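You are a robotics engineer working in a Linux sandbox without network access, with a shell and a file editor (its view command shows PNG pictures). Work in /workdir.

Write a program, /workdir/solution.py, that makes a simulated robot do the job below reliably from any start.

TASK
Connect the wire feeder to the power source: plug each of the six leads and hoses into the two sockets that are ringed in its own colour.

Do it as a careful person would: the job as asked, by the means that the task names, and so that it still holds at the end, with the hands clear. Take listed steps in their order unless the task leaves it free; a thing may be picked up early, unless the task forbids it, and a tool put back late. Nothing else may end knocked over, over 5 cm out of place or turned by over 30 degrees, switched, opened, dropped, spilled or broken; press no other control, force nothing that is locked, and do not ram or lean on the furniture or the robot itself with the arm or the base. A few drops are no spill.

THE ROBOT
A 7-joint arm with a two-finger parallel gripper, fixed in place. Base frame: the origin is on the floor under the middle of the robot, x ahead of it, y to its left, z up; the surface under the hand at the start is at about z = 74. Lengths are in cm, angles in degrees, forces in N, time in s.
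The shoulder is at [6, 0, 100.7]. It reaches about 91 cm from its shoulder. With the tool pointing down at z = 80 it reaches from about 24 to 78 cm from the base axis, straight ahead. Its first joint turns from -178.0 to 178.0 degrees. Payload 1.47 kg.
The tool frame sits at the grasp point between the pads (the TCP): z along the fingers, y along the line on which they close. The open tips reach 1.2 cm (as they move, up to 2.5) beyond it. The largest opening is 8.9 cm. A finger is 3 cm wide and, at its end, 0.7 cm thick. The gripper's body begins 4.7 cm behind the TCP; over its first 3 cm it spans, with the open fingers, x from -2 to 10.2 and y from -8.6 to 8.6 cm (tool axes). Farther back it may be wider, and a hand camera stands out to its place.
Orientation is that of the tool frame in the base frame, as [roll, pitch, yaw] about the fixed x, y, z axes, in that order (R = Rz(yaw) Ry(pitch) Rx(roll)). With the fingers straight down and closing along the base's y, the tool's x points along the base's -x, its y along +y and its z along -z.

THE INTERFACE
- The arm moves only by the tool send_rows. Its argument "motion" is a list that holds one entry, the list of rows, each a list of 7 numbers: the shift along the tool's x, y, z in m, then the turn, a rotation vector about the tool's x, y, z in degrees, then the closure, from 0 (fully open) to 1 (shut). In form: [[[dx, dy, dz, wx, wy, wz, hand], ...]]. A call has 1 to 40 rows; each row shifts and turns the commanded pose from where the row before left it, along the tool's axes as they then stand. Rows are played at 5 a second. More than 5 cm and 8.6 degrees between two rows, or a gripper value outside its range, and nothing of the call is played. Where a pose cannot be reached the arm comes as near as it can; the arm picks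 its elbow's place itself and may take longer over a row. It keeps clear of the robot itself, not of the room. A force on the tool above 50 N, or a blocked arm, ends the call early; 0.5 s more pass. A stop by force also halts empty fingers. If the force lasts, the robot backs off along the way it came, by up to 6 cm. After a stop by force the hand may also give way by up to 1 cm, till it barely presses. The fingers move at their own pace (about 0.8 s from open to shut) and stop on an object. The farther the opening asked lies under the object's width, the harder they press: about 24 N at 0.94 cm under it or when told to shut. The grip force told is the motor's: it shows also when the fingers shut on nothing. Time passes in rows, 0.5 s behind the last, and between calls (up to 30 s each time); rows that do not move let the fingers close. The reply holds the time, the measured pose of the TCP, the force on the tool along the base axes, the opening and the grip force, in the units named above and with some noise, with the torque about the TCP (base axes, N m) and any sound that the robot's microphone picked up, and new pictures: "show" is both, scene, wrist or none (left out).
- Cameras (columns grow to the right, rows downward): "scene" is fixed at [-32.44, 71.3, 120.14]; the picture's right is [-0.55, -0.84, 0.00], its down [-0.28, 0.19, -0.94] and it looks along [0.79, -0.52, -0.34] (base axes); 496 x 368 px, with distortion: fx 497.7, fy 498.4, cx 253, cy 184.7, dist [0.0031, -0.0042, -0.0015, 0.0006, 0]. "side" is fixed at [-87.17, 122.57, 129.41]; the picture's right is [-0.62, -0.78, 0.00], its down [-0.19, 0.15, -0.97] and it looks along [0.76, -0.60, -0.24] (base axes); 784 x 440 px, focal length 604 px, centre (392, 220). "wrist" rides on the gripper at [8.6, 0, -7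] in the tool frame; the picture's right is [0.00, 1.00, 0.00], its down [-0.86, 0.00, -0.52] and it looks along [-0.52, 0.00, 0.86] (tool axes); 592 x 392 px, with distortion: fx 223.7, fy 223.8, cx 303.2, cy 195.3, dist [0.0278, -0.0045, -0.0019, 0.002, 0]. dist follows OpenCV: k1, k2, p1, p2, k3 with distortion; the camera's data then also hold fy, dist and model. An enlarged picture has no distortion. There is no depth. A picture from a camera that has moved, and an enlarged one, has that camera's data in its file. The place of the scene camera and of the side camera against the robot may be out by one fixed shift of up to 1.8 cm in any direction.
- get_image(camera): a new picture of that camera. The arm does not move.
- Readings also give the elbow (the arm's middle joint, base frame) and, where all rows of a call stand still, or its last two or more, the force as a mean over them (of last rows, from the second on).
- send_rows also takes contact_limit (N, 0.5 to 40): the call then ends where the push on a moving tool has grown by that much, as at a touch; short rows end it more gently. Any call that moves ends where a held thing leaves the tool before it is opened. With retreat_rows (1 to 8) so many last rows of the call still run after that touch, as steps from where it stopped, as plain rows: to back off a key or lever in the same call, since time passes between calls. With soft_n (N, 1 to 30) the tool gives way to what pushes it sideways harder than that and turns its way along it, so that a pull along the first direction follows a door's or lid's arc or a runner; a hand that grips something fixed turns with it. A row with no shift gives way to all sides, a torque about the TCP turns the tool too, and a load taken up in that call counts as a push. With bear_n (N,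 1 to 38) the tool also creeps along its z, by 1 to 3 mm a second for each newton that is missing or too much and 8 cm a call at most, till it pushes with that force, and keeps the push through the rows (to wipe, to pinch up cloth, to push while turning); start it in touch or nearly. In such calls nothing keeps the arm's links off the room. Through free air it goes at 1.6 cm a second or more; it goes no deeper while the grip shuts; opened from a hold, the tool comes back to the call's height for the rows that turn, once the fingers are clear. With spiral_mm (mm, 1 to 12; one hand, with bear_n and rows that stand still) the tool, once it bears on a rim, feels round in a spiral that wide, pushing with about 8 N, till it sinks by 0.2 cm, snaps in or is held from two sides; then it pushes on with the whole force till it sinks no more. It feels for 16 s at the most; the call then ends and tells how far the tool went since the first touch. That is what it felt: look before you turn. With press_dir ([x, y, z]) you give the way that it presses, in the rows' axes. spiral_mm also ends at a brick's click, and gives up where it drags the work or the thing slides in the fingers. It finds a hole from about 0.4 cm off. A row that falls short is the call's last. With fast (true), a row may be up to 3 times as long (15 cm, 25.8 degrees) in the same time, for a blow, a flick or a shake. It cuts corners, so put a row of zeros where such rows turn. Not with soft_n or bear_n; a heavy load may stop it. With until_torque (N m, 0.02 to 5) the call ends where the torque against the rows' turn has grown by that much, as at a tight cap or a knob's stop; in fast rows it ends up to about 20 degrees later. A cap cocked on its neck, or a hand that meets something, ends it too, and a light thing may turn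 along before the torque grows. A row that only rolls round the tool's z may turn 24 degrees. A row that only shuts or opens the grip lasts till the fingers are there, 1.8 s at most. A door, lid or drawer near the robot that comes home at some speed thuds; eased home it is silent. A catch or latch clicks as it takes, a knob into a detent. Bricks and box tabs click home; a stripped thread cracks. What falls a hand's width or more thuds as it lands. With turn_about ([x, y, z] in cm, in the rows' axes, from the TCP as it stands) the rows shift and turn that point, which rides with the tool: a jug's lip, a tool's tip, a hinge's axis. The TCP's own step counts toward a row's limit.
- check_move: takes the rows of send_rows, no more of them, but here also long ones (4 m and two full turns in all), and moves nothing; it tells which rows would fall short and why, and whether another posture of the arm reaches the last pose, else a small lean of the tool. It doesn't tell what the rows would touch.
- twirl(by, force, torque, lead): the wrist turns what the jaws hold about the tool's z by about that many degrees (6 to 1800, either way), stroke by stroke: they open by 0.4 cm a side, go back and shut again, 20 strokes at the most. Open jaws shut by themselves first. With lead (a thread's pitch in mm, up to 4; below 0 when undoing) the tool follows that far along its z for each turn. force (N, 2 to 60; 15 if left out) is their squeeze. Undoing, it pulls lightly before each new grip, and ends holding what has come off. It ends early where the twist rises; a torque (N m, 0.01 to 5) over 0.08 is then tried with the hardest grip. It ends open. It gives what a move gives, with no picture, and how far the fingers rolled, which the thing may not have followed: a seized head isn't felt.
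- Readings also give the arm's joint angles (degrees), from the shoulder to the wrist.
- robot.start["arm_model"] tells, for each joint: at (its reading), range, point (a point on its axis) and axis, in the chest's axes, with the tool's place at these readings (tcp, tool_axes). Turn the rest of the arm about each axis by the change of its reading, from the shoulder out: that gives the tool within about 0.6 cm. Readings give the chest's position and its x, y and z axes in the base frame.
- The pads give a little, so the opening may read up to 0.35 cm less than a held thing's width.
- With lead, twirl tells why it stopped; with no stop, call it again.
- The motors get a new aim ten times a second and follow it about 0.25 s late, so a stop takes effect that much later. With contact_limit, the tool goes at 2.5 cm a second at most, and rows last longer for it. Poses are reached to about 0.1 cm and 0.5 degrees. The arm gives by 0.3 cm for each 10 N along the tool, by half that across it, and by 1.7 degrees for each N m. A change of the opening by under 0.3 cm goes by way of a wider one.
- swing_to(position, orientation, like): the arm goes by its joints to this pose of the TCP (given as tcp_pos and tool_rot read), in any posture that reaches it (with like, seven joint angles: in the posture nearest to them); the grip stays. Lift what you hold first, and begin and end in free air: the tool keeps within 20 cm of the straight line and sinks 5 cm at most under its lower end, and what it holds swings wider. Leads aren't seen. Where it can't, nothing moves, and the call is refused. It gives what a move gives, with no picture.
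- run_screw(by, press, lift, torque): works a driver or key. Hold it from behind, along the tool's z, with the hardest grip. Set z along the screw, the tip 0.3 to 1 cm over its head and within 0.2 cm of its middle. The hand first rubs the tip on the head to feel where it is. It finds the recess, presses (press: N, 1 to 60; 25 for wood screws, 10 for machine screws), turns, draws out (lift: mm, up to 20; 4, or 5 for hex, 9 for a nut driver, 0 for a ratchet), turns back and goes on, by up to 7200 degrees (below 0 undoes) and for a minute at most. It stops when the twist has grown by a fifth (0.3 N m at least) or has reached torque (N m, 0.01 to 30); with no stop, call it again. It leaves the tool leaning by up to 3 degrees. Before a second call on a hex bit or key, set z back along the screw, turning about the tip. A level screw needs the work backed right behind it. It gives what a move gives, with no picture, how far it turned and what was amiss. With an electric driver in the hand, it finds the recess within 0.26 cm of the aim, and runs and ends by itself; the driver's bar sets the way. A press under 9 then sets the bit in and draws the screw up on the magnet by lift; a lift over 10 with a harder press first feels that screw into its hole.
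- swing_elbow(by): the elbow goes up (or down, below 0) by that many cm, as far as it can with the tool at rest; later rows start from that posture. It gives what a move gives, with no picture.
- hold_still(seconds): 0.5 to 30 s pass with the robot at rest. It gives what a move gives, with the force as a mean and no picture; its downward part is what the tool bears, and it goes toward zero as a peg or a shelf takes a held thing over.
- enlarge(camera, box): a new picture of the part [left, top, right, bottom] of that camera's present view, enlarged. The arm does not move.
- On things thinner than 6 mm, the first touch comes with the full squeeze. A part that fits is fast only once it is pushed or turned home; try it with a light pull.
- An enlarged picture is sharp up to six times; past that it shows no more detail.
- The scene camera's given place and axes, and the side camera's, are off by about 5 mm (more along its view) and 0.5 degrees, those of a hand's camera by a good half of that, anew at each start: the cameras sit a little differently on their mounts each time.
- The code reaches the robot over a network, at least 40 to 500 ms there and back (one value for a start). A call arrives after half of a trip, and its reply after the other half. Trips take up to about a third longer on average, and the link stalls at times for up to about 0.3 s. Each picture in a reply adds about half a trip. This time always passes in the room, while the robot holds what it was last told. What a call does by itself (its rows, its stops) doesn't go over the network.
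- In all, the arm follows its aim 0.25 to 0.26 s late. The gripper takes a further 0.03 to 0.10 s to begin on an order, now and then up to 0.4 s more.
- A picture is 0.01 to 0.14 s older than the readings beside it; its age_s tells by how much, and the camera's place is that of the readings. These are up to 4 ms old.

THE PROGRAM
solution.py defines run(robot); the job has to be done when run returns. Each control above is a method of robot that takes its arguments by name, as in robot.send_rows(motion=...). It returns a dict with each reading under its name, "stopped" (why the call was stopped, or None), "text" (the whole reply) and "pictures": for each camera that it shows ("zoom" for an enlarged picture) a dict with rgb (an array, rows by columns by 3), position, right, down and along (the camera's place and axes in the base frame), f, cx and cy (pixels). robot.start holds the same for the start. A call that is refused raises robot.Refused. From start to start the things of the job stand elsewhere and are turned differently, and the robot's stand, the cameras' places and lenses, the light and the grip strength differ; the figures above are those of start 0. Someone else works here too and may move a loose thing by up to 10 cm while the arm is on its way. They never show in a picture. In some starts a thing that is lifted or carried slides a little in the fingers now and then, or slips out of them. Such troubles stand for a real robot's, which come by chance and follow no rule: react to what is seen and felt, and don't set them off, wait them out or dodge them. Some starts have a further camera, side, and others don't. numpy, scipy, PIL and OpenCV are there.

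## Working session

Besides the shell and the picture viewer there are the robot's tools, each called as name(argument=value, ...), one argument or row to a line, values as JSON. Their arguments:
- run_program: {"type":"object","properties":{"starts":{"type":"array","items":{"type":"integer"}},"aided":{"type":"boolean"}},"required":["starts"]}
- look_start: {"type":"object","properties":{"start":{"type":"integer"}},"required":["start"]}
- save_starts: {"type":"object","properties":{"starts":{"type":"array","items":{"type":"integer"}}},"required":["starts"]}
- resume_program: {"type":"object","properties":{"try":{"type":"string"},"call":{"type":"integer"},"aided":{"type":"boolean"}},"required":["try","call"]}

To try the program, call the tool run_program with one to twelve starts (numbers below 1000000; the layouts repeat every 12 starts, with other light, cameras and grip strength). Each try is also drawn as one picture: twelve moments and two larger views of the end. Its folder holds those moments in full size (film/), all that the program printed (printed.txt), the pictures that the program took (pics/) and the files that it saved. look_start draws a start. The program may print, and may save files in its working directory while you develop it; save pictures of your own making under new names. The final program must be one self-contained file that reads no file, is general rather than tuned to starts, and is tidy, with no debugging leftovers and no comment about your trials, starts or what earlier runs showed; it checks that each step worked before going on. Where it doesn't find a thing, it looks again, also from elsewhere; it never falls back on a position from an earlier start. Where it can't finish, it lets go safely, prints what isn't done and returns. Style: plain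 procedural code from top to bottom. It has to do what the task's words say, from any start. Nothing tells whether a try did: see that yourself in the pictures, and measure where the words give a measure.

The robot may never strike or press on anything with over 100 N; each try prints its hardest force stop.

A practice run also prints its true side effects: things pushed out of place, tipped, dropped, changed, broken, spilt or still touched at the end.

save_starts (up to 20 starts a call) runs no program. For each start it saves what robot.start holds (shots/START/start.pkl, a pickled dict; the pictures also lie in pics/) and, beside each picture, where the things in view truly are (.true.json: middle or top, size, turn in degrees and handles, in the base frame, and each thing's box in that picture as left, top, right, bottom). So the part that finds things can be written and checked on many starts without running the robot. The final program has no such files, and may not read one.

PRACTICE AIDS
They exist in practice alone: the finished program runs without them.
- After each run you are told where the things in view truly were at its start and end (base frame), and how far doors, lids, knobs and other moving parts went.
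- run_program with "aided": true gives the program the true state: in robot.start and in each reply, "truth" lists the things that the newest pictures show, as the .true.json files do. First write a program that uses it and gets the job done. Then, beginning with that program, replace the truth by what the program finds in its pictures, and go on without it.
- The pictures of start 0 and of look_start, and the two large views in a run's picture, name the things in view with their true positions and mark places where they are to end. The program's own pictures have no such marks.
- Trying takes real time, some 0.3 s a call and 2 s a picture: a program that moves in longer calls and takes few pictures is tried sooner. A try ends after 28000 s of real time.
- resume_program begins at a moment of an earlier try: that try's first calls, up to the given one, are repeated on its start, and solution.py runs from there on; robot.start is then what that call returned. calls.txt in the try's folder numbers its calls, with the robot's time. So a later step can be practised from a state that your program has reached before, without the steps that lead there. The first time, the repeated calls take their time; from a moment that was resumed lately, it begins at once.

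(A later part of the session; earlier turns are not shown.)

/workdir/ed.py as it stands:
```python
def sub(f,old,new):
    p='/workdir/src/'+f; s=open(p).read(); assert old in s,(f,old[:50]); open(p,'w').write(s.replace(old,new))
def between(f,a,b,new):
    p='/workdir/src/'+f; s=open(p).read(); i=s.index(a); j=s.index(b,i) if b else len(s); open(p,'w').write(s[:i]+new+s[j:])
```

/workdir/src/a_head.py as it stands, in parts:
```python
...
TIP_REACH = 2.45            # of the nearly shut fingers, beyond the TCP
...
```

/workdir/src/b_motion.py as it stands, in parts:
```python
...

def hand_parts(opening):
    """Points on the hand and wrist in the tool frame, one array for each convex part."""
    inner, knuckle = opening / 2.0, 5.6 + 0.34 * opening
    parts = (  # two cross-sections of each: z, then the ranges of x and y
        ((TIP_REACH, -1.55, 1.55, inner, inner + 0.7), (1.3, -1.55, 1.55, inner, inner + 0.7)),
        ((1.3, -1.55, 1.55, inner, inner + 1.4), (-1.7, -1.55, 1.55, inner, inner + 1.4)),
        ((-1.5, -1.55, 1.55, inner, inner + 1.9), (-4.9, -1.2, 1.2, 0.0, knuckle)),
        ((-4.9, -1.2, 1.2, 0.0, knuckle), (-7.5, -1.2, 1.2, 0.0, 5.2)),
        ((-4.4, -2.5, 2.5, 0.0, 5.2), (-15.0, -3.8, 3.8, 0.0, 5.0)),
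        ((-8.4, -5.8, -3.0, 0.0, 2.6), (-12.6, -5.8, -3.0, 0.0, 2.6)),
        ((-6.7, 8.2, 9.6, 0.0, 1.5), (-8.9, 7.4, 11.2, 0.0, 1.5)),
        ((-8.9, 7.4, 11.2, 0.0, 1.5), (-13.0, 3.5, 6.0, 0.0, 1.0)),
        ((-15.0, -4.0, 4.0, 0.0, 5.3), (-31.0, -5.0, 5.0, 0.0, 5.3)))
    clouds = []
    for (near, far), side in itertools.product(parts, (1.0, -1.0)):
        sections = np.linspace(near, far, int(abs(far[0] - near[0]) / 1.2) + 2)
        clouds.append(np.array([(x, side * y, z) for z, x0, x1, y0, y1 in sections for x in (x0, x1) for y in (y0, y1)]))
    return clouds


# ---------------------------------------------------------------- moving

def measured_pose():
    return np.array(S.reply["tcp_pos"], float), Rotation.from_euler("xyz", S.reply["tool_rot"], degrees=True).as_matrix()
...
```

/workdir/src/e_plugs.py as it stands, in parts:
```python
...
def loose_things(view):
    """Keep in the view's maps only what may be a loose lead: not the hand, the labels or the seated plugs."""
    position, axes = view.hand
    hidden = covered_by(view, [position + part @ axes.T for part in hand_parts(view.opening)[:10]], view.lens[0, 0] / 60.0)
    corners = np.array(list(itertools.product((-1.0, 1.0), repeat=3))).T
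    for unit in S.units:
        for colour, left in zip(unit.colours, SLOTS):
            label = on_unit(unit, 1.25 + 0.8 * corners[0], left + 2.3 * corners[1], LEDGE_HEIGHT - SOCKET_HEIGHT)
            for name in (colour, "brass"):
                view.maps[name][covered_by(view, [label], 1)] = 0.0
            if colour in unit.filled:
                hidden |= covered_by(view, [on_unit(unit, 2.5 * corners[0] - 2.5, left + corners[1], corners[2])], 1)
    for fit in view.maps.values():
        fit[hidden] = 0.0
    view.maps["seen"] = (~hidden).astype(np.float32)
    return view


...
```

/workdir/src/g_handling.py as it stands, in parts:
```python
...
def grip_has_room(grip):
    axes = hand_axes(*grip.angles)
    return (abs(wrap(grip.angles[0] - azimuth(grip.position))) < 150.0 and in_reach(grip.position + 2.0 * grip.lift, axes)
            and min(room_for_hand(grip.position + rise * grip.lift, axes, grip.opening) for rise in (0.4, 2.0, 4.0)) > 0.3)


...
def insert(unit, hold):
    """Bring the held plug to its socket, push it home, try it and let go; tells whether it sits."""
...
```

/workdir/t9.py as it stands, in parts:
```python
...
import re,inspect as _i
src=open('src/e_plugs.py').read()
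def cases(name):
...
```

```bash
cd /workdir && cat dev_tail.py ed.py s.sh c.sh pf.sh t17.py; cat dev.py | head -80; ls runs/019_start28; nproc; free -g
```

```text
# ======== dev instrumentation
import pickle as _pk, time as _t, traceback as _tb
_OUT=open('out.txt','w'); _LOG=[]; _N=[0]; _D=[0]; _TRUTH=[None]
def _f(x):
    if isinstance(x,np.ndarray): return str(np.round(x,2).tolist()).replace(' ','') if x.size<10 else 'arr'
    if isinstance(x,(float,np.floating)): return '%.2f'%x
    if isinstance(x,SimpleNamespace):
        if hasattr(x,'rgb'): return 'view%s'%getattr(x,'n','')
        if hasattr(x,'axis'): return '<%s %s h%.0f p%.0f s%.2f>'%(x.colour,_f(x.middle),heading_of(x.axis),np.degrees(np.arcsin(x.axis[2])),getattr(x,'score',0))
        if hasattr(x,'filled'): return '<unit %s h%.1f s%.2f>'%(_f(x.middle),x.heading,x.score)
        return '<'+' '.join(k+'='+_f(v) for k,v in vars(x).items() if k!='lift')+'>'
    if isinstance(x,(list,tuple)): return '('+' '.join(map(_f,x))+')'
    if isinstance(x,dict): return ' '.join(k[:3]+':'+_f(v) for k,v in x.items())
    return str(x)
def _say(*a): _OUT.write(' '*_D[0]+' '.join(x if isinstance(x,str) else _f(x) for x in a)+'\n'); _OUT.flush()
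def _wrap(name,args=True):
    f=globals()[name]
    def g(*a,**k):
        _say('>',name,*(a if args else ())); _D[0]+=1
        try: r=f(*a,**k)
        finally: _D[0]-=1
        if r is not None: _say('<',name,r)
        return r
    g.nm=name; globals()[name]=g
def _quiet(name):
    f=globals()[name]
    def g(*a,**k):
        r=f(*a,**k); _say('=',name,r); return r
    g.nm=name; globals()[name]=g
for _n in _WRAP: _wrap(_n)
for _n in _QUIET: _quiet(_n)
class _Robot:
    def __init__(s,r): s._r=r; s.start=r.start; s.Refused=r.Refused
    def __getattr__(s,n):
        def g(**k):
            r=getattr(s._r,n)(**k); _N[0]+=1
            if r.get('truth'): _TRUTH[0]=r['truth']
            if 'tcp_pos' in r:
                extra=[l for l in r['text'].split('\n') if 'heard' in l or 'short' in l or 'spiral' in l or 'sank' in l]
                _say('.c%d'%_N[0],'t%.0f'%r['clock'],n[:5],str(len(k['motion'][0])) if 'motion' in k else '',','.join(x[:7] for x in k if x!='motion'),np.array(r['tcp_pos']),np.round(hand_angles(Rotation.from_euler('xyz',r['tool_rot'],degrees=True).as_matrix())),'F',np.array(r['wrist_force']),'w',r['width'],'J',np.round(r['joint angles']).astype(int),('STOP '+str(r['stopped'])) if r['stopped'] else '',*extra)
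            return r
        return g
_look=look
def look(at=None):
    v=_look(at); v.n=len(_LOG)
    state=dict(units=[dict(vars(u),filled=set(u.filled)) for u in S.units],mount=S.mount.copy(),table=S.table,bench=dict(vars(S.bench)),plugs=[dict(vars(p)) for p in S.plugs],setbacks=[(c,p,None) for c,p,_ in S.setbacks],closure=S.closure,position=S.position,axes=S.axes)
    _LOG.append(dict(view={k:(x if k!='rgb' else cv2.imencode('.png',x)[1]) for k,x in vars(v).items() if k!='maps'},truth=_TRUTH[0],call=_N[0],state=state))
    _say('VIEW',str(v.n),'call',str(_N[0])); return v
_mh=measure_hold
def measure_hold(h):
    r=_mh(h); _say('hold',h); return r
_note=note_plugs
def note_plugs(v):
    _note(v); _say('plugs',*['%s[%.0f,%.0f]%.2f'%(p.colour[:3],*p.middle[:2],p.score) for p in S.plugs])
_run=run
def run(robot):
    t0=_t.time()
    try: _run(_Robot(robot))
    except Exception: _say(_tb.format_exc()); print(_tb.format_exc()[-600:])
    _pk.dump(_LOG,open('log.pkl','wb')); print('real %.0f s, clock %.0f, setbacks %s'%(_t.time()-t0,S.reply['clock'],[c[:3]+':'+getattr(w,'nm',w.__name__) for c,_,w in S.setbacks]))
def sub(f,old,new):
    p='/workdir/src/'+f; s=open(p).read(); assert old in s,(f,old[:50]); open(p,'w').write(s.replace(old,new))
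def between(f,a,b,new):
    p='/workdir/src/'+f; s=open(p).read(); i=s.index(a); j=s.index(b,i) if b else len(s); open(p,'w').write(s[:i]+new+s[j:])
#!/bin/bash
# summary of a run: one line per work_on
awk '{sub(/^ +/,"")} /> work_on/{printf "\n%d %s %s %s:",NR,$3,$4,$7; next}
/^VIEW/{v=$2}
/= grip_to_insert <pos/{match($0,/angles=\([^)]*\)/); split(substr($0,RSTART+8,RLENGTH-9),a," "); printf " v%s t%d r%d",v,a[2],a[3]}
/^< (connect|fetch_by_body|fetch_by_lead) /{printf " %s=%s%s",$2,$3,$4}
/< push_home False/{printf " PUSHFAIL"} /< feel_home/{printf " feel=%s",$3} /> regrip/{printf " REGRIP"} /measure_hold False/{printf " BADHOLD(v%s)",v}
/holds_fast False/{printf " LOOSE"} /> reset_post/{printf " RESET"} /> survey/{printf "\n%d SURVEY v%s",NR,v} /> draw_in/{printf "\n%d DRAW %s",NR,$3} /> reseat/{printf " RESEAT"}
/= socket_gaps/{$1="";$2=""; printf "\n  gaps v%s%s",v,$0} /passed its limit|blocked/{printf " FORCESTOP@%d",NR} /left the tool|thud|pop|crack/{printf " SOUND@%d",NR} /Traceback|Error/{printf "\n%s",$0} END{print ""}' runs/$1/out.txt | sed 's/<//g; s/>:/:/; s/connect=pluggedin/OK/' | awk '/:( v[0-9]+ t20 r0) OK$/{printf "%s ",substr($2,1,3); next} {print ""; printf "%s ",$0} END{print ""}' | grep -v '^ *$'
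#!/bin/bash
sed -n "$2" runs/$1/out.txt | sed 's/  */ /g; s/J \[[^]]*\]//; s/stopped in row//; s/the force on the tool changed.*got//; s/<unit[^>]*>//; s/send_ //' | cut -c1-${3:-150}
#!/bin/bash
grep -B7 -A12 '< push_home False' runs/$1/out.txt | grep '\.c\|hold <\|> insert' | sed 's/  */ /g; s/J \[[^]]*\]//; s/stopped in row//; s/the force on the tool changed.*got//; s/; the commanded.*one//; s/send_ //' | cut -c1-${2:-190}
from dev import *
import re
rows=[];SEG=[]
for f in sorted(glob.glob('runs/01[4-9]*/out.txt')+glob.glob('runs/02*/out.txt')):
    run=f.split('/')[1]
    if not os.path.exists(f'runs/{run}/log.pkl'): continue
    try: L=load_run(run)
    except EOFError: continue
    if not L: continue
    T=open(f).read().split('\n'); n=None
    for i,l in enumerate(T):
        if 'VIEW' in l: n=int(l.split()[1])
        m=re.search(r'> take_hold <position=(\[.*?\]) angles=\((.*?)\) opening=([\d.]+) depth=([-\d.]+)',l)
        if not m: continue
        st=L[n]['state']; S.units=[SimpleNamespace(**u) for u in st['units']]; S.table=st['table']
        p=np.array(eval(m.group(1))); a=list(map(float,m.group(2).split())); op=float(m.group(3))
        c=[x for x in T[i+1:i+8] if ' 8 contact' in x]
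        if not c: continue
        q=np.array(eval(re.search(r'(\[[-\d.,]+\])',c[0]).group(1))); stop='STOP' in c[0]
        ax=hand_axes(*a); best=None
        for u in S.units:
            e=on_unit(u,0.,np.linspace(-16.7,16.7,335),LEDGE_HEIGHT-SOCKET_HEIGHT); t=(e-q)@ax
            t=t[np.abs(t[:,0])<1.2]
            if len(t) and p[2]<80: SEG.append((t,op,stop,q[2]-p[2]))
            if len(t):
                k=t[np.argmin(np.abs(t[:,1]))]
                if best is None or abs(k[1])<abs(best[1]): best=k
        if best is not None and abs(best[1])<8.3 and p[2]<80: rows.append((best[2],abs(best[1]),op,run,i,a[1],a[2],stop,q[2]-p[2],room_for_hand(q,ax,op),'passed' in c[0]))
for r in sorted(rows): print('z %.2f y %.2f op %.2f %s %d t%.0f r%.0f stop=%s dz %.2f room %.2f %s'%r)
im=np.full((800,900,3),255,np.uint8); P=lambda y,z:(int((y-4)*200),int((z+6.0)*200))
for y in np.arange(4,8.6,.5): cv2.line(im,P(y,-6),P(y,-2),(220,220,220)); cv2.putText(im,'%.1f'%y,P(y,-2.05),0,.5,0)
for z in np.arange(-6,-2,.5): cv2.line(im,P(4,z),P(8.5,z),(220,220,220)); cv2.putText(im,'%.1f'%z,P(4,z),0,.5,0)
for t,op,stop,dz in SEG:
    d=(2.25-op)*0.34
    c=(0,0,255) if stop and dz>0.5 else (0,160,255) if stop else (0,160,0)
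    cv2.line(im,P(abs(t[0,1])+d,t[0,2]),P(abs(t[-1,1])+d,t[-1,2]),c,2); cv2.circle(im,P(abs(t[0,1])+d,t[0,2]),3,c,-1)
cv2.polylines(im,[np.array([P(3.025,-1.5),P(6.365,-4.9),P(5.2,-7.5)])],False,(255,0,0),2)
cv2.imwrite('v/m.png',im)
import os,glob,json,pickle,sys,time,numpy as np,cv2
import geo
from mont import mont
def source(parts=None):
    return ''.join(open(f).read() for f in sorted(glob.glob('/workdir/%s/*.py'%os.environ.get('SRC','src'))) if parts is None or f.split('/')[-1][0] in parts)
G={}
exec(compile(source(),'src','exec'),G); globals().update({k:v for k,v in G.items() if not k.startswith('__')})
S.mount=np.zeros(6); S.table=74.0; S.gains=np.ones(3,np.float32)
def start_view(i):
    s=pickle.load(open(f'/workdir/shots/{i}/start.pkl','rb')); S.reply=s
    return as_view(s['pictures']['wrist'],measured_pose())
def load_log(path):
    L=pickle.load(open(path,'rb'))
    for e in L:
        v=SimpleNamespace(**e['view']); v.maps=colour_maps(v.rgb,v.lens[0,0]); e['view']=remount(v,S.mount)
    return L
def setup_from(L,idx):
    rows=sum([find_rows(L[i]['view']) for i in idx],[])
    S.units=best_rows(rows); V=[L[i]['view'] for i in idx]; ok=measure_units(V)
    for u in S.units:
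        fits=np.sum([ring_colours(v,u) for v in V],axis=0); u.colours=[COLOURS[j] for j in optimize.linear_sum_assignment(-fits)[1]]; u.filled=set()
    S.table=S.units[0].middle[2]-SOCKET_HEIGHT
    for e in L: remount(e['view'],S.mount)
    return ok
def show_maps(v):
    col=dict(black=(60,60,60),green=(0,200,0),blue=(255,80,0),red=(0,0,255),yellow=(0,255,255),purple=(255,0,200),brass=(0,110,220),wood=(150,170,180))
    out=np.full(v.rgb.shape,255.)
    for k in ('wood','brass')+COLOURS: a=v.maps[k][...,None]; out=out*(1-a)+a*np.array(col[k])
    return out.astype(np.uint8)
def draw_plug(im,v,p,k=1,col=(255,0,255)):
    a,b=project(v,np.array([p.middle-1.8*p.axis,p.middle+(1.8+PIN_LENGTH[p.colour])*p.axis]))
    f=lambda q: tuple(np.int32(np.round((q+.5)*k-.5)).tolist())
    cv2.line(im,f(a),f(b),col,1); cv2.circle(im,f(b),2,col,-1); cv2.putText(im,'%s%.2f'%(p.colour[:3],getattr(p,'score',0)),f(b+[4,0]),0,0.4,(255,255,255),1)
def load_run(name):
    L=pickle.load(open(f'/workdir/runs/{name}/log.pkl','rb')); return L
def entry(L,i):
    """restore state and view of log entry i"""
    e=L[i]; st=e['state']
    S.units=[SimpleNamespace(**u) for u in st['units']]; S.mount=st['mount']; S.table=st['table']; S.bench=SimpleNamespace(**st['bench'])
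    S.plugs=[SimpleNamespace(**p) for p in st['plugs']]; S.setbacks=list(st['setbacks'])
    v=SimpleNamespace(**e['view']); v.rgb=cv2.imdecode(v.rgb,1); v.maps=colour_maps(v.rgb,v.lens[0,0]); v.n=i; return remount(v,S.mount)
def tagged(name,what):
    """view numbers followed by a line with what"""
    out=[];n=None
    for l in open(f'/workdir/runs/{name}/out.txt'):
        if 'VIEW' in l: n=int(l.split()[1])
        if what in l: out.append((n,l.strip()))
    return out
def bgr(v,text=None):
    im=v.rgb[:,:,::-1].copy(); cv2.putText(im,str(v.n)+' '+(text or ''),(4,22),0,0.7,(255,255,255),2); return im
calls.txt
film.png
log.pkl
out.txt
printed.txt
solution.py
2
               total        used        free      shared  buff/cache   available
Mem:               3           0           3           0           0           3
Swap:              0           0           0
```

```bash
cd /workdir && ./s.sh 019_start28 | cut -c1-220 | head -120
```

```text
 RESET 
38 blue [30.99,56.04,74.9] s0.76: RESET connect=noroom fetch_by_body=moved yel 
109 purple [20.02,62.01,74.9] s0.84: connect=noroom fetch_by_body=missed 
133 red [57.53,14.07,74.9] s0.74: RESET v16 t20 r0 OK gre 
212 purple [67.46,15.72,74.9] s1.00: connect=noroom FORCESTOP@231 fetch_by_body=missed 
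236 purple [67.43,15.71,74.9] s1.00: connect=noroom fetch_by_lead=missed 
263 blue [22.37,48.63,74.9] s0.63: RESET v27 t20 r0 OK 
305 purple [20.38,61.8,74.9] s1.00: connect=noroom fetch_by_lead=moved pur red bla gre 
486 yellow [69.76,8.24,74.9] s0.94: RESET v45 t20 r5 OK 
528 SURVEY v46 bla blu 
620 purple [66.39,15.97,74.9] s0.60: connect=noroom fetch_by_body=noroom fetch_by_lead=noroom 
643 purple [66.29,16.14,74.9] s0.65: connect=noroom fetch_by_body=noroom fetch_by_lead=noroom 
666 purple [66.3,16.15,74.9] s0.63: connect=noroom fetch_by_body=noroom fetch_by_lead=noroom 
689 purple [66.33,16.12,74.9] s0.59: connect=noroom fetch_by_body=noroom fetch_by_lead=noroom 
  gaps v70  blu:0.05 gre:0.15 bla:-0.00 pur:0.10 yel:0.10 red:0.10 
  gaps v72  red:0.10 bla:0.05 gre:0.10 yel:0.05 blu:0.10 pur:None 
  gaps v74  blu:0.05 gre:0.15 bla:-0.00 pur:0.10 yel:0.10 red:0.10 
  gaps v76  red:0.10 bla:0.05 gre:0.10 yel:0.10 blu:0.15 pur:None 
  gaps v78  blu:0.10 gre:0.15 bla:-0.00 pur:0.05 yel:0.10 red:0.10 
  gaps v80  red:0.10 bla:0.05 gre:0.10 yel:0.05 blu:0.10 pur:None 
```

```bash
cd /workdir && ./c.sh 019_start28 '212,262p' 170; timeout 500 python3 t17.py | cut -c1-120
```

```text
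> work_on <purple [67.46,15.72,74.9] h-48 p0 s1.00>
 > inspect <purple [67.46,15.72,74.9] h-48 p0 s1.00>
 .c96 t219 13 [55.61,16.77,91.88] [-48.0,25.0,0.0] F [-0.1,0.4,-0.5] w 2.93  
 .c97 t220 1 show [55.61,16.77,91.89] [-48.0,25.0,0.0] F [-0.8,0.5,0.8] w 2.93  
 VIEW 21 call 97
 plugs bla[59,-2]1.00 pur[68,16]1.00 yel[70,8]0.94 blu[67,2]0.88 pur[20,62]1.00 gre[5,53]0.85 bla[11,44]0.82 red[8,56]0.71 blu[22,49]0.63
 .c98 t223 4 [62.94,19.19,85.52] [-48.0,20.0,0.0] F [0.0,-0.3,0.3] w 2.93  
 VIEW 22 call 99
 = refine_plug <purple [67.43,15.71,74.9] h-45 p0 s0.75>
 < inspect (<purple [67.43,15.71,74.9] h-45 p0 s1.00> view21)
 > connect <purple [67.43,15.71,74.9] h-45 p0 s1.00> view21
 = hemmed_in False
 = grip_to_insert None
 < connect no room
 > fetch_by_body <purple [67.43,15.71,74.9] h-45 p0 s1.00> view21
 = hemmed_in False
 = free_spot [62.93,11.21,74.01]
 > take_hold <position=[66.98,15.25,76.94] angles=(-44.75 0.00 17.40) opening=2.25 depth=0.31> (1.40 2.90)
 .c100 t225 7 [66.27,14.71,79.65] [-45.0,0.0,17.0] F [0.8,-0.3,-0.3] w 2.18  
 .c101 t228 8 contact [66.96,15.28,77.5] [-45.0,0.0,17.0] F [-0.4,0.4,0.2] w 2.18  STOP  8: the force on the tool passed its limit at 50 N (the readings are from after th
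 .c102 t229 1 [66.93,15.24,77.47] [-45.0,0.0,17.0] F [-1.6,-1.4,-1.1] w 2.45  
 .c103 t230 6 [66.45,14.79,86.12] [-45.0,0.0,17.0] F [-1.2,0.7,0.5] w 2.45  
 < take_hold False
 < fetch_by_body missed
> work_on <purple [67.43,15.71,74.9] h-45 p0 s1.00>
 > inspect <purple [67.43,15.71,74.9] h-45 p0 s1.00>
 .c104 t232 7 [55.64,16.32,91.9] [-45.0,25.0,-0.0] F [-0.3,-0.9,0.9] w 2.45  
 .c105 t233 1 show [55.65,16.33,91.88] [-45.0,25.0,-0.0] F [0.0,0.3,0.6] w 2.45  
 VIEW 23 call 105
 plugs bla[59,-2]1.00 pur[68,16]0.95 yel[70,8]0.94 blu[67,2]0.88 pur[20,62]1.00 gre[5,53]0.85 bla[11,44]0.82 red[8,56]0.71 blu[22,49]0.63
 .c106 t237 4 [62.86,19.01,85.03] [-48.0,20.0,0.0] F [0.0,-0.7,0.9] w 2.45  
 VIEW 24 call 107
 = refine_plug <purple [67.45,15.73,74.9] h-45 p0 s0.74>
 < inspect (<purple [67.45,15.73,74.9] h-45 p0 s1.00> view23)
 > connect <purple [67.45,15.73,74.9] h-45 p0 s1.00> view23
 = hemmed_in False
 = grip_to_insert None
 < connect no room
 > fetch_by_lead <purple [67.45,15.73,74.9] h-45 p0 s1.00> view23
 .c108 t238 3 [58.14,25.13,86.22] [-45.0,20.0,0.0] F [0.2,1.1,-0.4] w 2.45  
 .c109 t239 1 show [58.14,25.11,86.21] [-45.0,20.0,0.0] F [-0.1,0.5,0.2] w 2.45  
 VIEW 25 call 109
 = grip_on_lead <position=[63.16,19.06,76.99] angles=(320.00 10.00 12.00) opening=1.70 depth=0.53>
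 = free_spot [62.95,11.23,74.01]
 > take_hold <position=[63.16,19.06,76.99] angles=(320.00 10.00 12.00) opening=1.70 depth=0.53> (0.15 1.30)
 .c110 t241 5 [62.57,18.65,80.13] [-40.0,10.0,12.0] F [0.4,0.0,-0.2] w 1.66  
 .c111 t243 8 contact [63.05,19.02,77.81] [-40.0,10.0,12.0] F [-1.7,-1.8,1.1] w 1.66  STOP  8: 
 .c112 t244 1 [62.93,19.0,77.81] [-40.0,10.0,12.0] F [-0.5,-1.4,-0.7] w 1.97  
 .c113 t246 6 [62.92,18.83,86.11] [-40.0,10.0,12.0] F [0.1,0.2,0.2] w 2.01  
 < take_hold False
 < fetch_by_lead missed
z -6.74 y 8.17 op 2.90 016_start5 407 t20 r0 stop=False dz -0.03 room 1.61 False
z -6.73 y 6.91 op 2.90 017_start9 97 t20 r0 stop=False dz -0.05 room 0.41 False
z -6.70 y 7.68 op 2.90 019_start25 313 t20 r0 stop=False dz 0.00 room 1.10 False
z -6.68 y 6.95 op 2.90 014_start3 85 t20 r0 stop=False dz 0.01 room 0.41 False
z -6.61 y 7.01 op 2.90 019_start27 603 t20 r0 stop=False dz 0.06 room 0.54 False
z -6.59 y 8.23 op 2.90 019_start29 376 t20 r0 stop=False dz 0.09 room 1.66 False
z -6.28 y 8.20 op 1.70 019_start27 327 t0 r0 stop=False dz -0.02 room 1.98 False
z -6.17 y 6.81 op 2.25 019_start33 54 t20 r0 stop=True dz 0.47 room 0.49 False
z -6.17 y 7.18 op 2.25 017_start9 46 t20 r0 stop=True dz 0.49 room 0.87 False
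z -5.94 y 7.20 op 2.90 019_start33 91 t20 r5 stop=False dz -0.03 room 0.57 False
z -5.90 y 7.08 op 2.90 019_start28 503 t20 r5 stop=False dz 0.00 room 0.42 False
z -5.89 y 6.75 op 1.70 019_start35 270 t40 r-5 stop=False dz 0.01 room 0.36 False
z -5.82 y 7.81 op 2.90 019_start24 315 t20 r0 stop=False dz 0.04 room 1.20 False
z -5.81 y 8.06 op 2.90 019_start30 109 t20 r0 stop=False dz 0.04 room 1.42 False
z -5.77 y 7.87 op 2.90 016_start6 83 t20 r0 stop=False dz 0.08 room 1.22 False
z -5.76 y 7.95 op 2.90 017_start12 300 t20 r0 stop=False dz 0.11 room 1.34 False
z -5.50 y 7.04 op 2.25 016_start5 139 t20 r0 stop=False dz 0.33 room 0.63 False
z -5.48 y 6.82 op 2.25 019_start25 208 t0 r6 stop=False dz -0.01 room 0.39 False
z -5.37 y 7.17 op 2.25 019_start29 91 t20 r0 stop=True dz 0.46 room 0.76 False
z -4.97 y 6.08 op 1.70 019_start34 127 t20 r-7 stop=False dz -0.01 room -0.03 False
z -4.81 y 6.15 op 1.70 019_start28 324 t10 r-10 stop=False dz -0.03 room 0.11 False
z -4.81 y 6.45 op 1.70 017_start11 262 t0 r12 stop=False dz -0.02 room 0.29 False
z -4.75 y 6.87 op 2.25 019_start26 58 t0 r12 stop=False dz -0.06 room 0.52 False
z -4.73 y 6.52 op 1.70 017_start10 141 t0 r12 stop=False dz 0.05 room 0.38 False
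z -4.71 y 6.59 op 2.25 019_start27 412 t20 r5 stop=True dz 0.40 room 0.29 False
z -4.61 y 6.56 op 2.25 019_start26 204 t40 r12 stop=False dz 0.08 room 0.34 False
z -4.47 y 6.29 op 1.70 017_start9 202 t20 r-10 stop=False dz 0.15 room 0.45 False
z -4.39 y 6.32 op 2.25 016_start7 120 t20 r-10 stop=False dz 0.12 room 0.29 False
z -4.34 y 6.15 op 2.25 014_start3 121 t20 r-18 stop=False dz 0.10 room 0.55 False
z -4.16 y 5.93 op 2.25 016_start5 177 t20 r22 stop=False dz -0.02 room 0.47 False
z -4.07 y 6.52 op 2.25 014_start3 45 t20 r18 stop=False dz 0.24 room 0.76 False
z -4.02 y 5.91 op 2.25 017_start11 124 t0 r12 stop=True dz 0.86 room 0.79 False
z -4.01 y 5.90 op 2.25 019_start28 125 t0 r12 stop=True dz 0.87 room 0.58 False
z -4.00 y 6.01 op 2.25 017_start12 88 t0 r17 stop=True dz 0.25 room 0.65 False
z -3.99 y 5.86 op 2.25 019_start34 63 t0 r12 stop=True dz 0.90 room 0.54 False
z -3.98 y 5.97 op 2.25 019_start35 169 t0 r12 stop=True dz 0.88 room 0.85 False
z -3.97 y 5.78 op 2.25 017_start10 77 t0 r12 stop=True dz 0.93 room 0.47 False
z -3.95 y 5.78 op 2.25 017_start10 213 t10 r-12 stop=True dz 0.60 room 0.40 False
z -3.93 y 5.88 op 2.25 019_start24 96 t0 r17 stop=True dz 0.36 room 0.54 False
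z -3.83 y 5.51 op 2.25 019_start28 228 t0 r17 stop=True dz 0.56 room 0.22 True
z -3.78 y 5.60 op 1.70 019_start28 255 t10 r12 stop=True dz 0.82 room 0.52 False
z -3.73 y 5.49 op 2.25 019_start29 308 t20 r17 stop=True dz 0.15 room 0.18 False
z -3.70 y 5.18 op 2.25 017_start9 175 t10 r17 stop=True dz 0.75 room 0.54 False
z -3.64 y 6.10 op 2.25 019_start29 241 t0 r23 stop=False dz 0.03 room 0.82 False
z -3.63 y 5.88 op 2.25 016_start5 277 t20 r-18 stop=False dz 0.09 room 0.54 False
z -3.62 y 5.98 op 2.25 019_start34 194 t0 r23 stop=False dz 0.09 room 0.68 False
z -3.62 y 5.48 op 2.25 019_start28 58 t30 r-17 stop=True dz 0.28 room 0.22 False
z -3.47 y 5.57 op 2.25 017_start8 50 t30 r23 stop=False dz -0.09 room 0.18 False
z -3.44 y 5.48 op 2.25 016_start6 120 t20 r-18 stop=True dz 0.37 room 0.42 False
z -3.34 y 5.52 op 2.25 019_start32 54 t30 r23 stop=False dz 0.04 room 0.19 False
z -3.17 y 5.56 op 2.25 016_start5 361 t30 r25 stop=False dz 0.01 room 0.22 False
```

View /workdir/v/m.png

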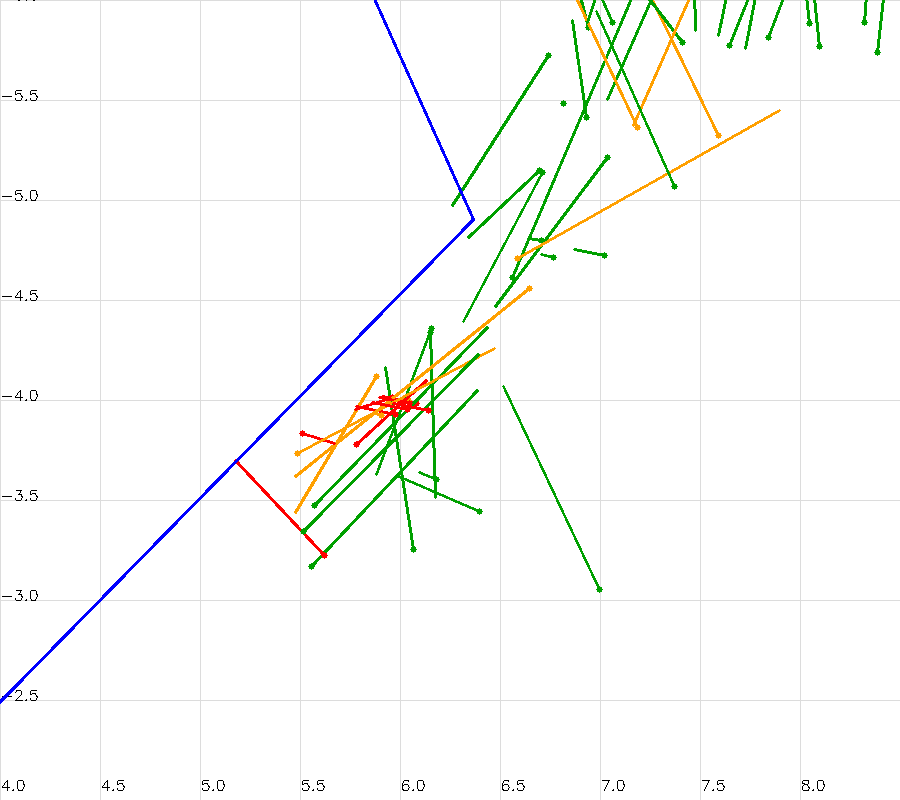

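```bash
cd /workdir && cp -r src src_v4 && cat > /tmp/e1.py <<'EOF'
import sys; sys.path.insert(0,'/workdir')
from ed import *
between('b_motion.py' if 'def hand_parts' in open('/workdir/src/b_motion.py').read() else 'a_head.py','def hand_parts(opening):','\n\n# ---------------------------------------------------------------- moving' if 'def hand_parts' in open('/workdir/src/b_motion.py').read() else None,'''def hand_parts(opening):
    """Points on the hand and wrist in the tool frame, one array for each convex part."""
    inner, knuckle = opening / 2.0, 5.6 + 0.34 * opening
    parts = (  # the spacing of the points, then two cross-sections: z and the ranges of x and y
        (0.6, (TIP_REACH, -1.55, 1.55, inner, inner + 0.7), (1.3, -1.55, 1.55, inner, inner + 0.7)),
        (0.6, (1.3, -1.55, 1.55, inner, inner + 1.4), (-1.7, -1.55, 1.55, inner, inner + 1.4)),
        (0.15, (-1.5, -1.55, 1.55, inner, inner + 1.9), (-4.45, -1.2, 1.2, 0.0, knuckle)),
        (0.3, (-4.45, -1.2, 1.2, 0.0, knuckle), (-5.1, -1.2, 1.2, 0.0, knuckle)),
        (0.3, (-5.1, -1.2, 1.2, 0.0, knuckle), (-7.5, -1.2, 1.2, 0.0, 5.2)),
        (1.0, (-4.4, -2.5, 2.5, 0.0, 5.2), (-15.0, -3.8, 3.8, 0.0, 5.0)),
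        (1.0, (-8.4, -5.8, -3.0, 0.0, 2.6), (-12.6, -5.8, -3.0, 0.0, 2.6)),
        (1.0, (-6.7, 8.2, 9.6, 0.0, 1.5), (-8.9, 7.4, 11.2, 0.0, 1.5)),
        (1.0, (-8.9, 7.4, 11.2, 0.0, 1.5), (-13.0, 3.5, 6.0, 0.0, 1.0)),
        (1.2, (-15.0, -4.0, 4.0, 0.0, 5.3), (-31.0, -5.0, 5.0, 0.0, 5.3)))
    clouds = []
    for (spacing, near, far), side in itertools.product(parts, (1.0, -1.0)):
        sections = np.linspace(near, far, int(abs(far[0] - near[0]) / spacing) + 2)
        clouds.append(np.vstack([sections[:, [x, y, 0]] * [1.0, side, 1.0] for x in (1, 2) for y in (3, 4)]))
    return clouds
''')
sub('e_plugs.py','hand_parts(view.opening)[:10]','hand_parts(view.opening)[:12]')
sub('g_handling.py','for rise in (0.4, 2.0, 4.0)) > 0.3)','for rise in (0.3, 2.0, 4.0)) > 0.2)')
EOF
python3 /tmp/e1.py; grep -n "hand_parts" src/*.py; sed -n 45,80p src/b_motion.py | head -5; timeout 500 python3 t17.py | cut -c1-120 | awk '{print $2,$4,$6,$7,$9,$10,$11,$13,$15}' | column -t | tail -36
```

```text
src/b_motion.py:47:def hand_parts(opening):
src/e_plugs.py:14:    hidden = covered_by(view, [position + part @ axes.T for part in hand_parts(view.opening)[:12]], view.lens[0, 0] / 60.0)
src/f_survey.py:6:    return room_from_units(position + np.vstack(hand_parts(opening)) @ axes.T, seated_plugs=True).min()


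def hand_parts(opening):
    """Points on the hand and wrist in the tool frame, one array for each convex part."""
    inner, knuckle = opening / 2.0, 5.6 + 0.34 * openingbash: column: command not found
```

```bash
cd /workdir && timeout 500 python3 t17.py | awk '{print $2,$4,$6,$7,$9,$10,$11,$13,$15}' | tail -36
```

```text
-5.76 7.95 2.90 017_start12 t20 r0 stop=False 0.11 1.33
-5.50 7.04 2.25 016_start5 t20 r0 stop=False 0.33 0.60
-5.48 6.82 2.25 019_start25 t0 r6 stop=False -0.01 0.35
-5.37 7.17 2.25 019_start29 t20 r0 stop=True 0.46 0.74
-4.97 6.08 1.70 019_start34 t20 r-7 stop=False -0.01 -0.21
-4.81 6.15 1.70 019_start28 t10 r-10 stop=False -0.03 -0.10
-4.81 6.45 1.70 017_start11 t0 r12 stop=False -0.02 0.19
-4.75 6.87 2.25 019_start26 t0 r12 stop=False -0.06 0.43
-4.73 6.52 1.70 017_start10 t0 r12 stop=False 0.05 0.28
-4.71 6.59 2.25 019_start27 t20 r5 stop=True 0.40 0.13
-4.61 6.56 2.25 019_start26 t40 r12 stop=False 0.08 0.13
-4.47 6.29 1.70 017_start9 t20 r-10 stop=False 0.15 0.09
-4.39 6.32 2.25 016_start7 t20 r-10 stop=False 0.12 0.09
-4.34 6.15 2.25 014_start3 t20 r-18 stop=False 0.10 -0.04
-4.16 5.93 2.25 016_start5 t20 r22 stop=False -0.02 -0.01
-4.07 6.52 2.25 014_start3 t20 r18 stop=False 0.24 0.35
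-4.02 5.91 2.25 017_start11 t0 r12 stop=True 0.86 0.18
-4.01 5.90 2.25 019_start28 t0 r12 stop=True 0.87 0.03
-4.00 6.01 2.25 017_start12 t0 r17 stop=True 0.25 0.14
-3.99 5.86 2.25 019_start34 t0 r12 stop=True 0.90 0.02
-3.98 5.97 2.25 019_start35 t0 r12 stop=True 0.88 0.24
-3.97 5.78 2.25 017_start10 t0 r12 stop=True 0.93 0.06
-3.95 5.78 2.25 017_start10 t10 r-12 stop=True 0.60 0.02
-3.93 5.88 2.25 019_start24 t0 r17 stop=True 0.36 0.08
-3.83 5.51 2.25 019_start28 t0 r17 stop=True 0.56 -0.06
-3.78 5.60 1.70 019_start28 t10 r12 stop=True 0.82 0.13
-3.73 5.49 2.25 019_start29 t20 r17 stop=True 0.15 0.00
-3.70 5.18 2.25 017_start9 t10 r17 stop=True 0.75 0.44
-3.64 6.10 2.25 019_start29 t0 r23 stop=False 0.03 0.43
-3.63 5.88 2.25 016_start5 t20 r-18 stop=False 0.09 -0.06
-3.62 5.98 2.25 019_start34 t0 r23 stop=False 0.09 0.34
-3.62 5.48 2.25 019_start28 t30 r-17 stop=True 0.28 0.04
-3.47 5.57 2.25 017_start8 t30 r23 stop=False -0.09 0.11
-3.44 5.48 2.25 016_start6 t20 r-18 stop=True 0.37 -0.01
-3.34 5.52 2.25 019_start32 t30 r23 stop=False 0.04 0.19
-3.17 5.56 2.25 016_start5 t30 r25 stop=False 0.01 0.22
```

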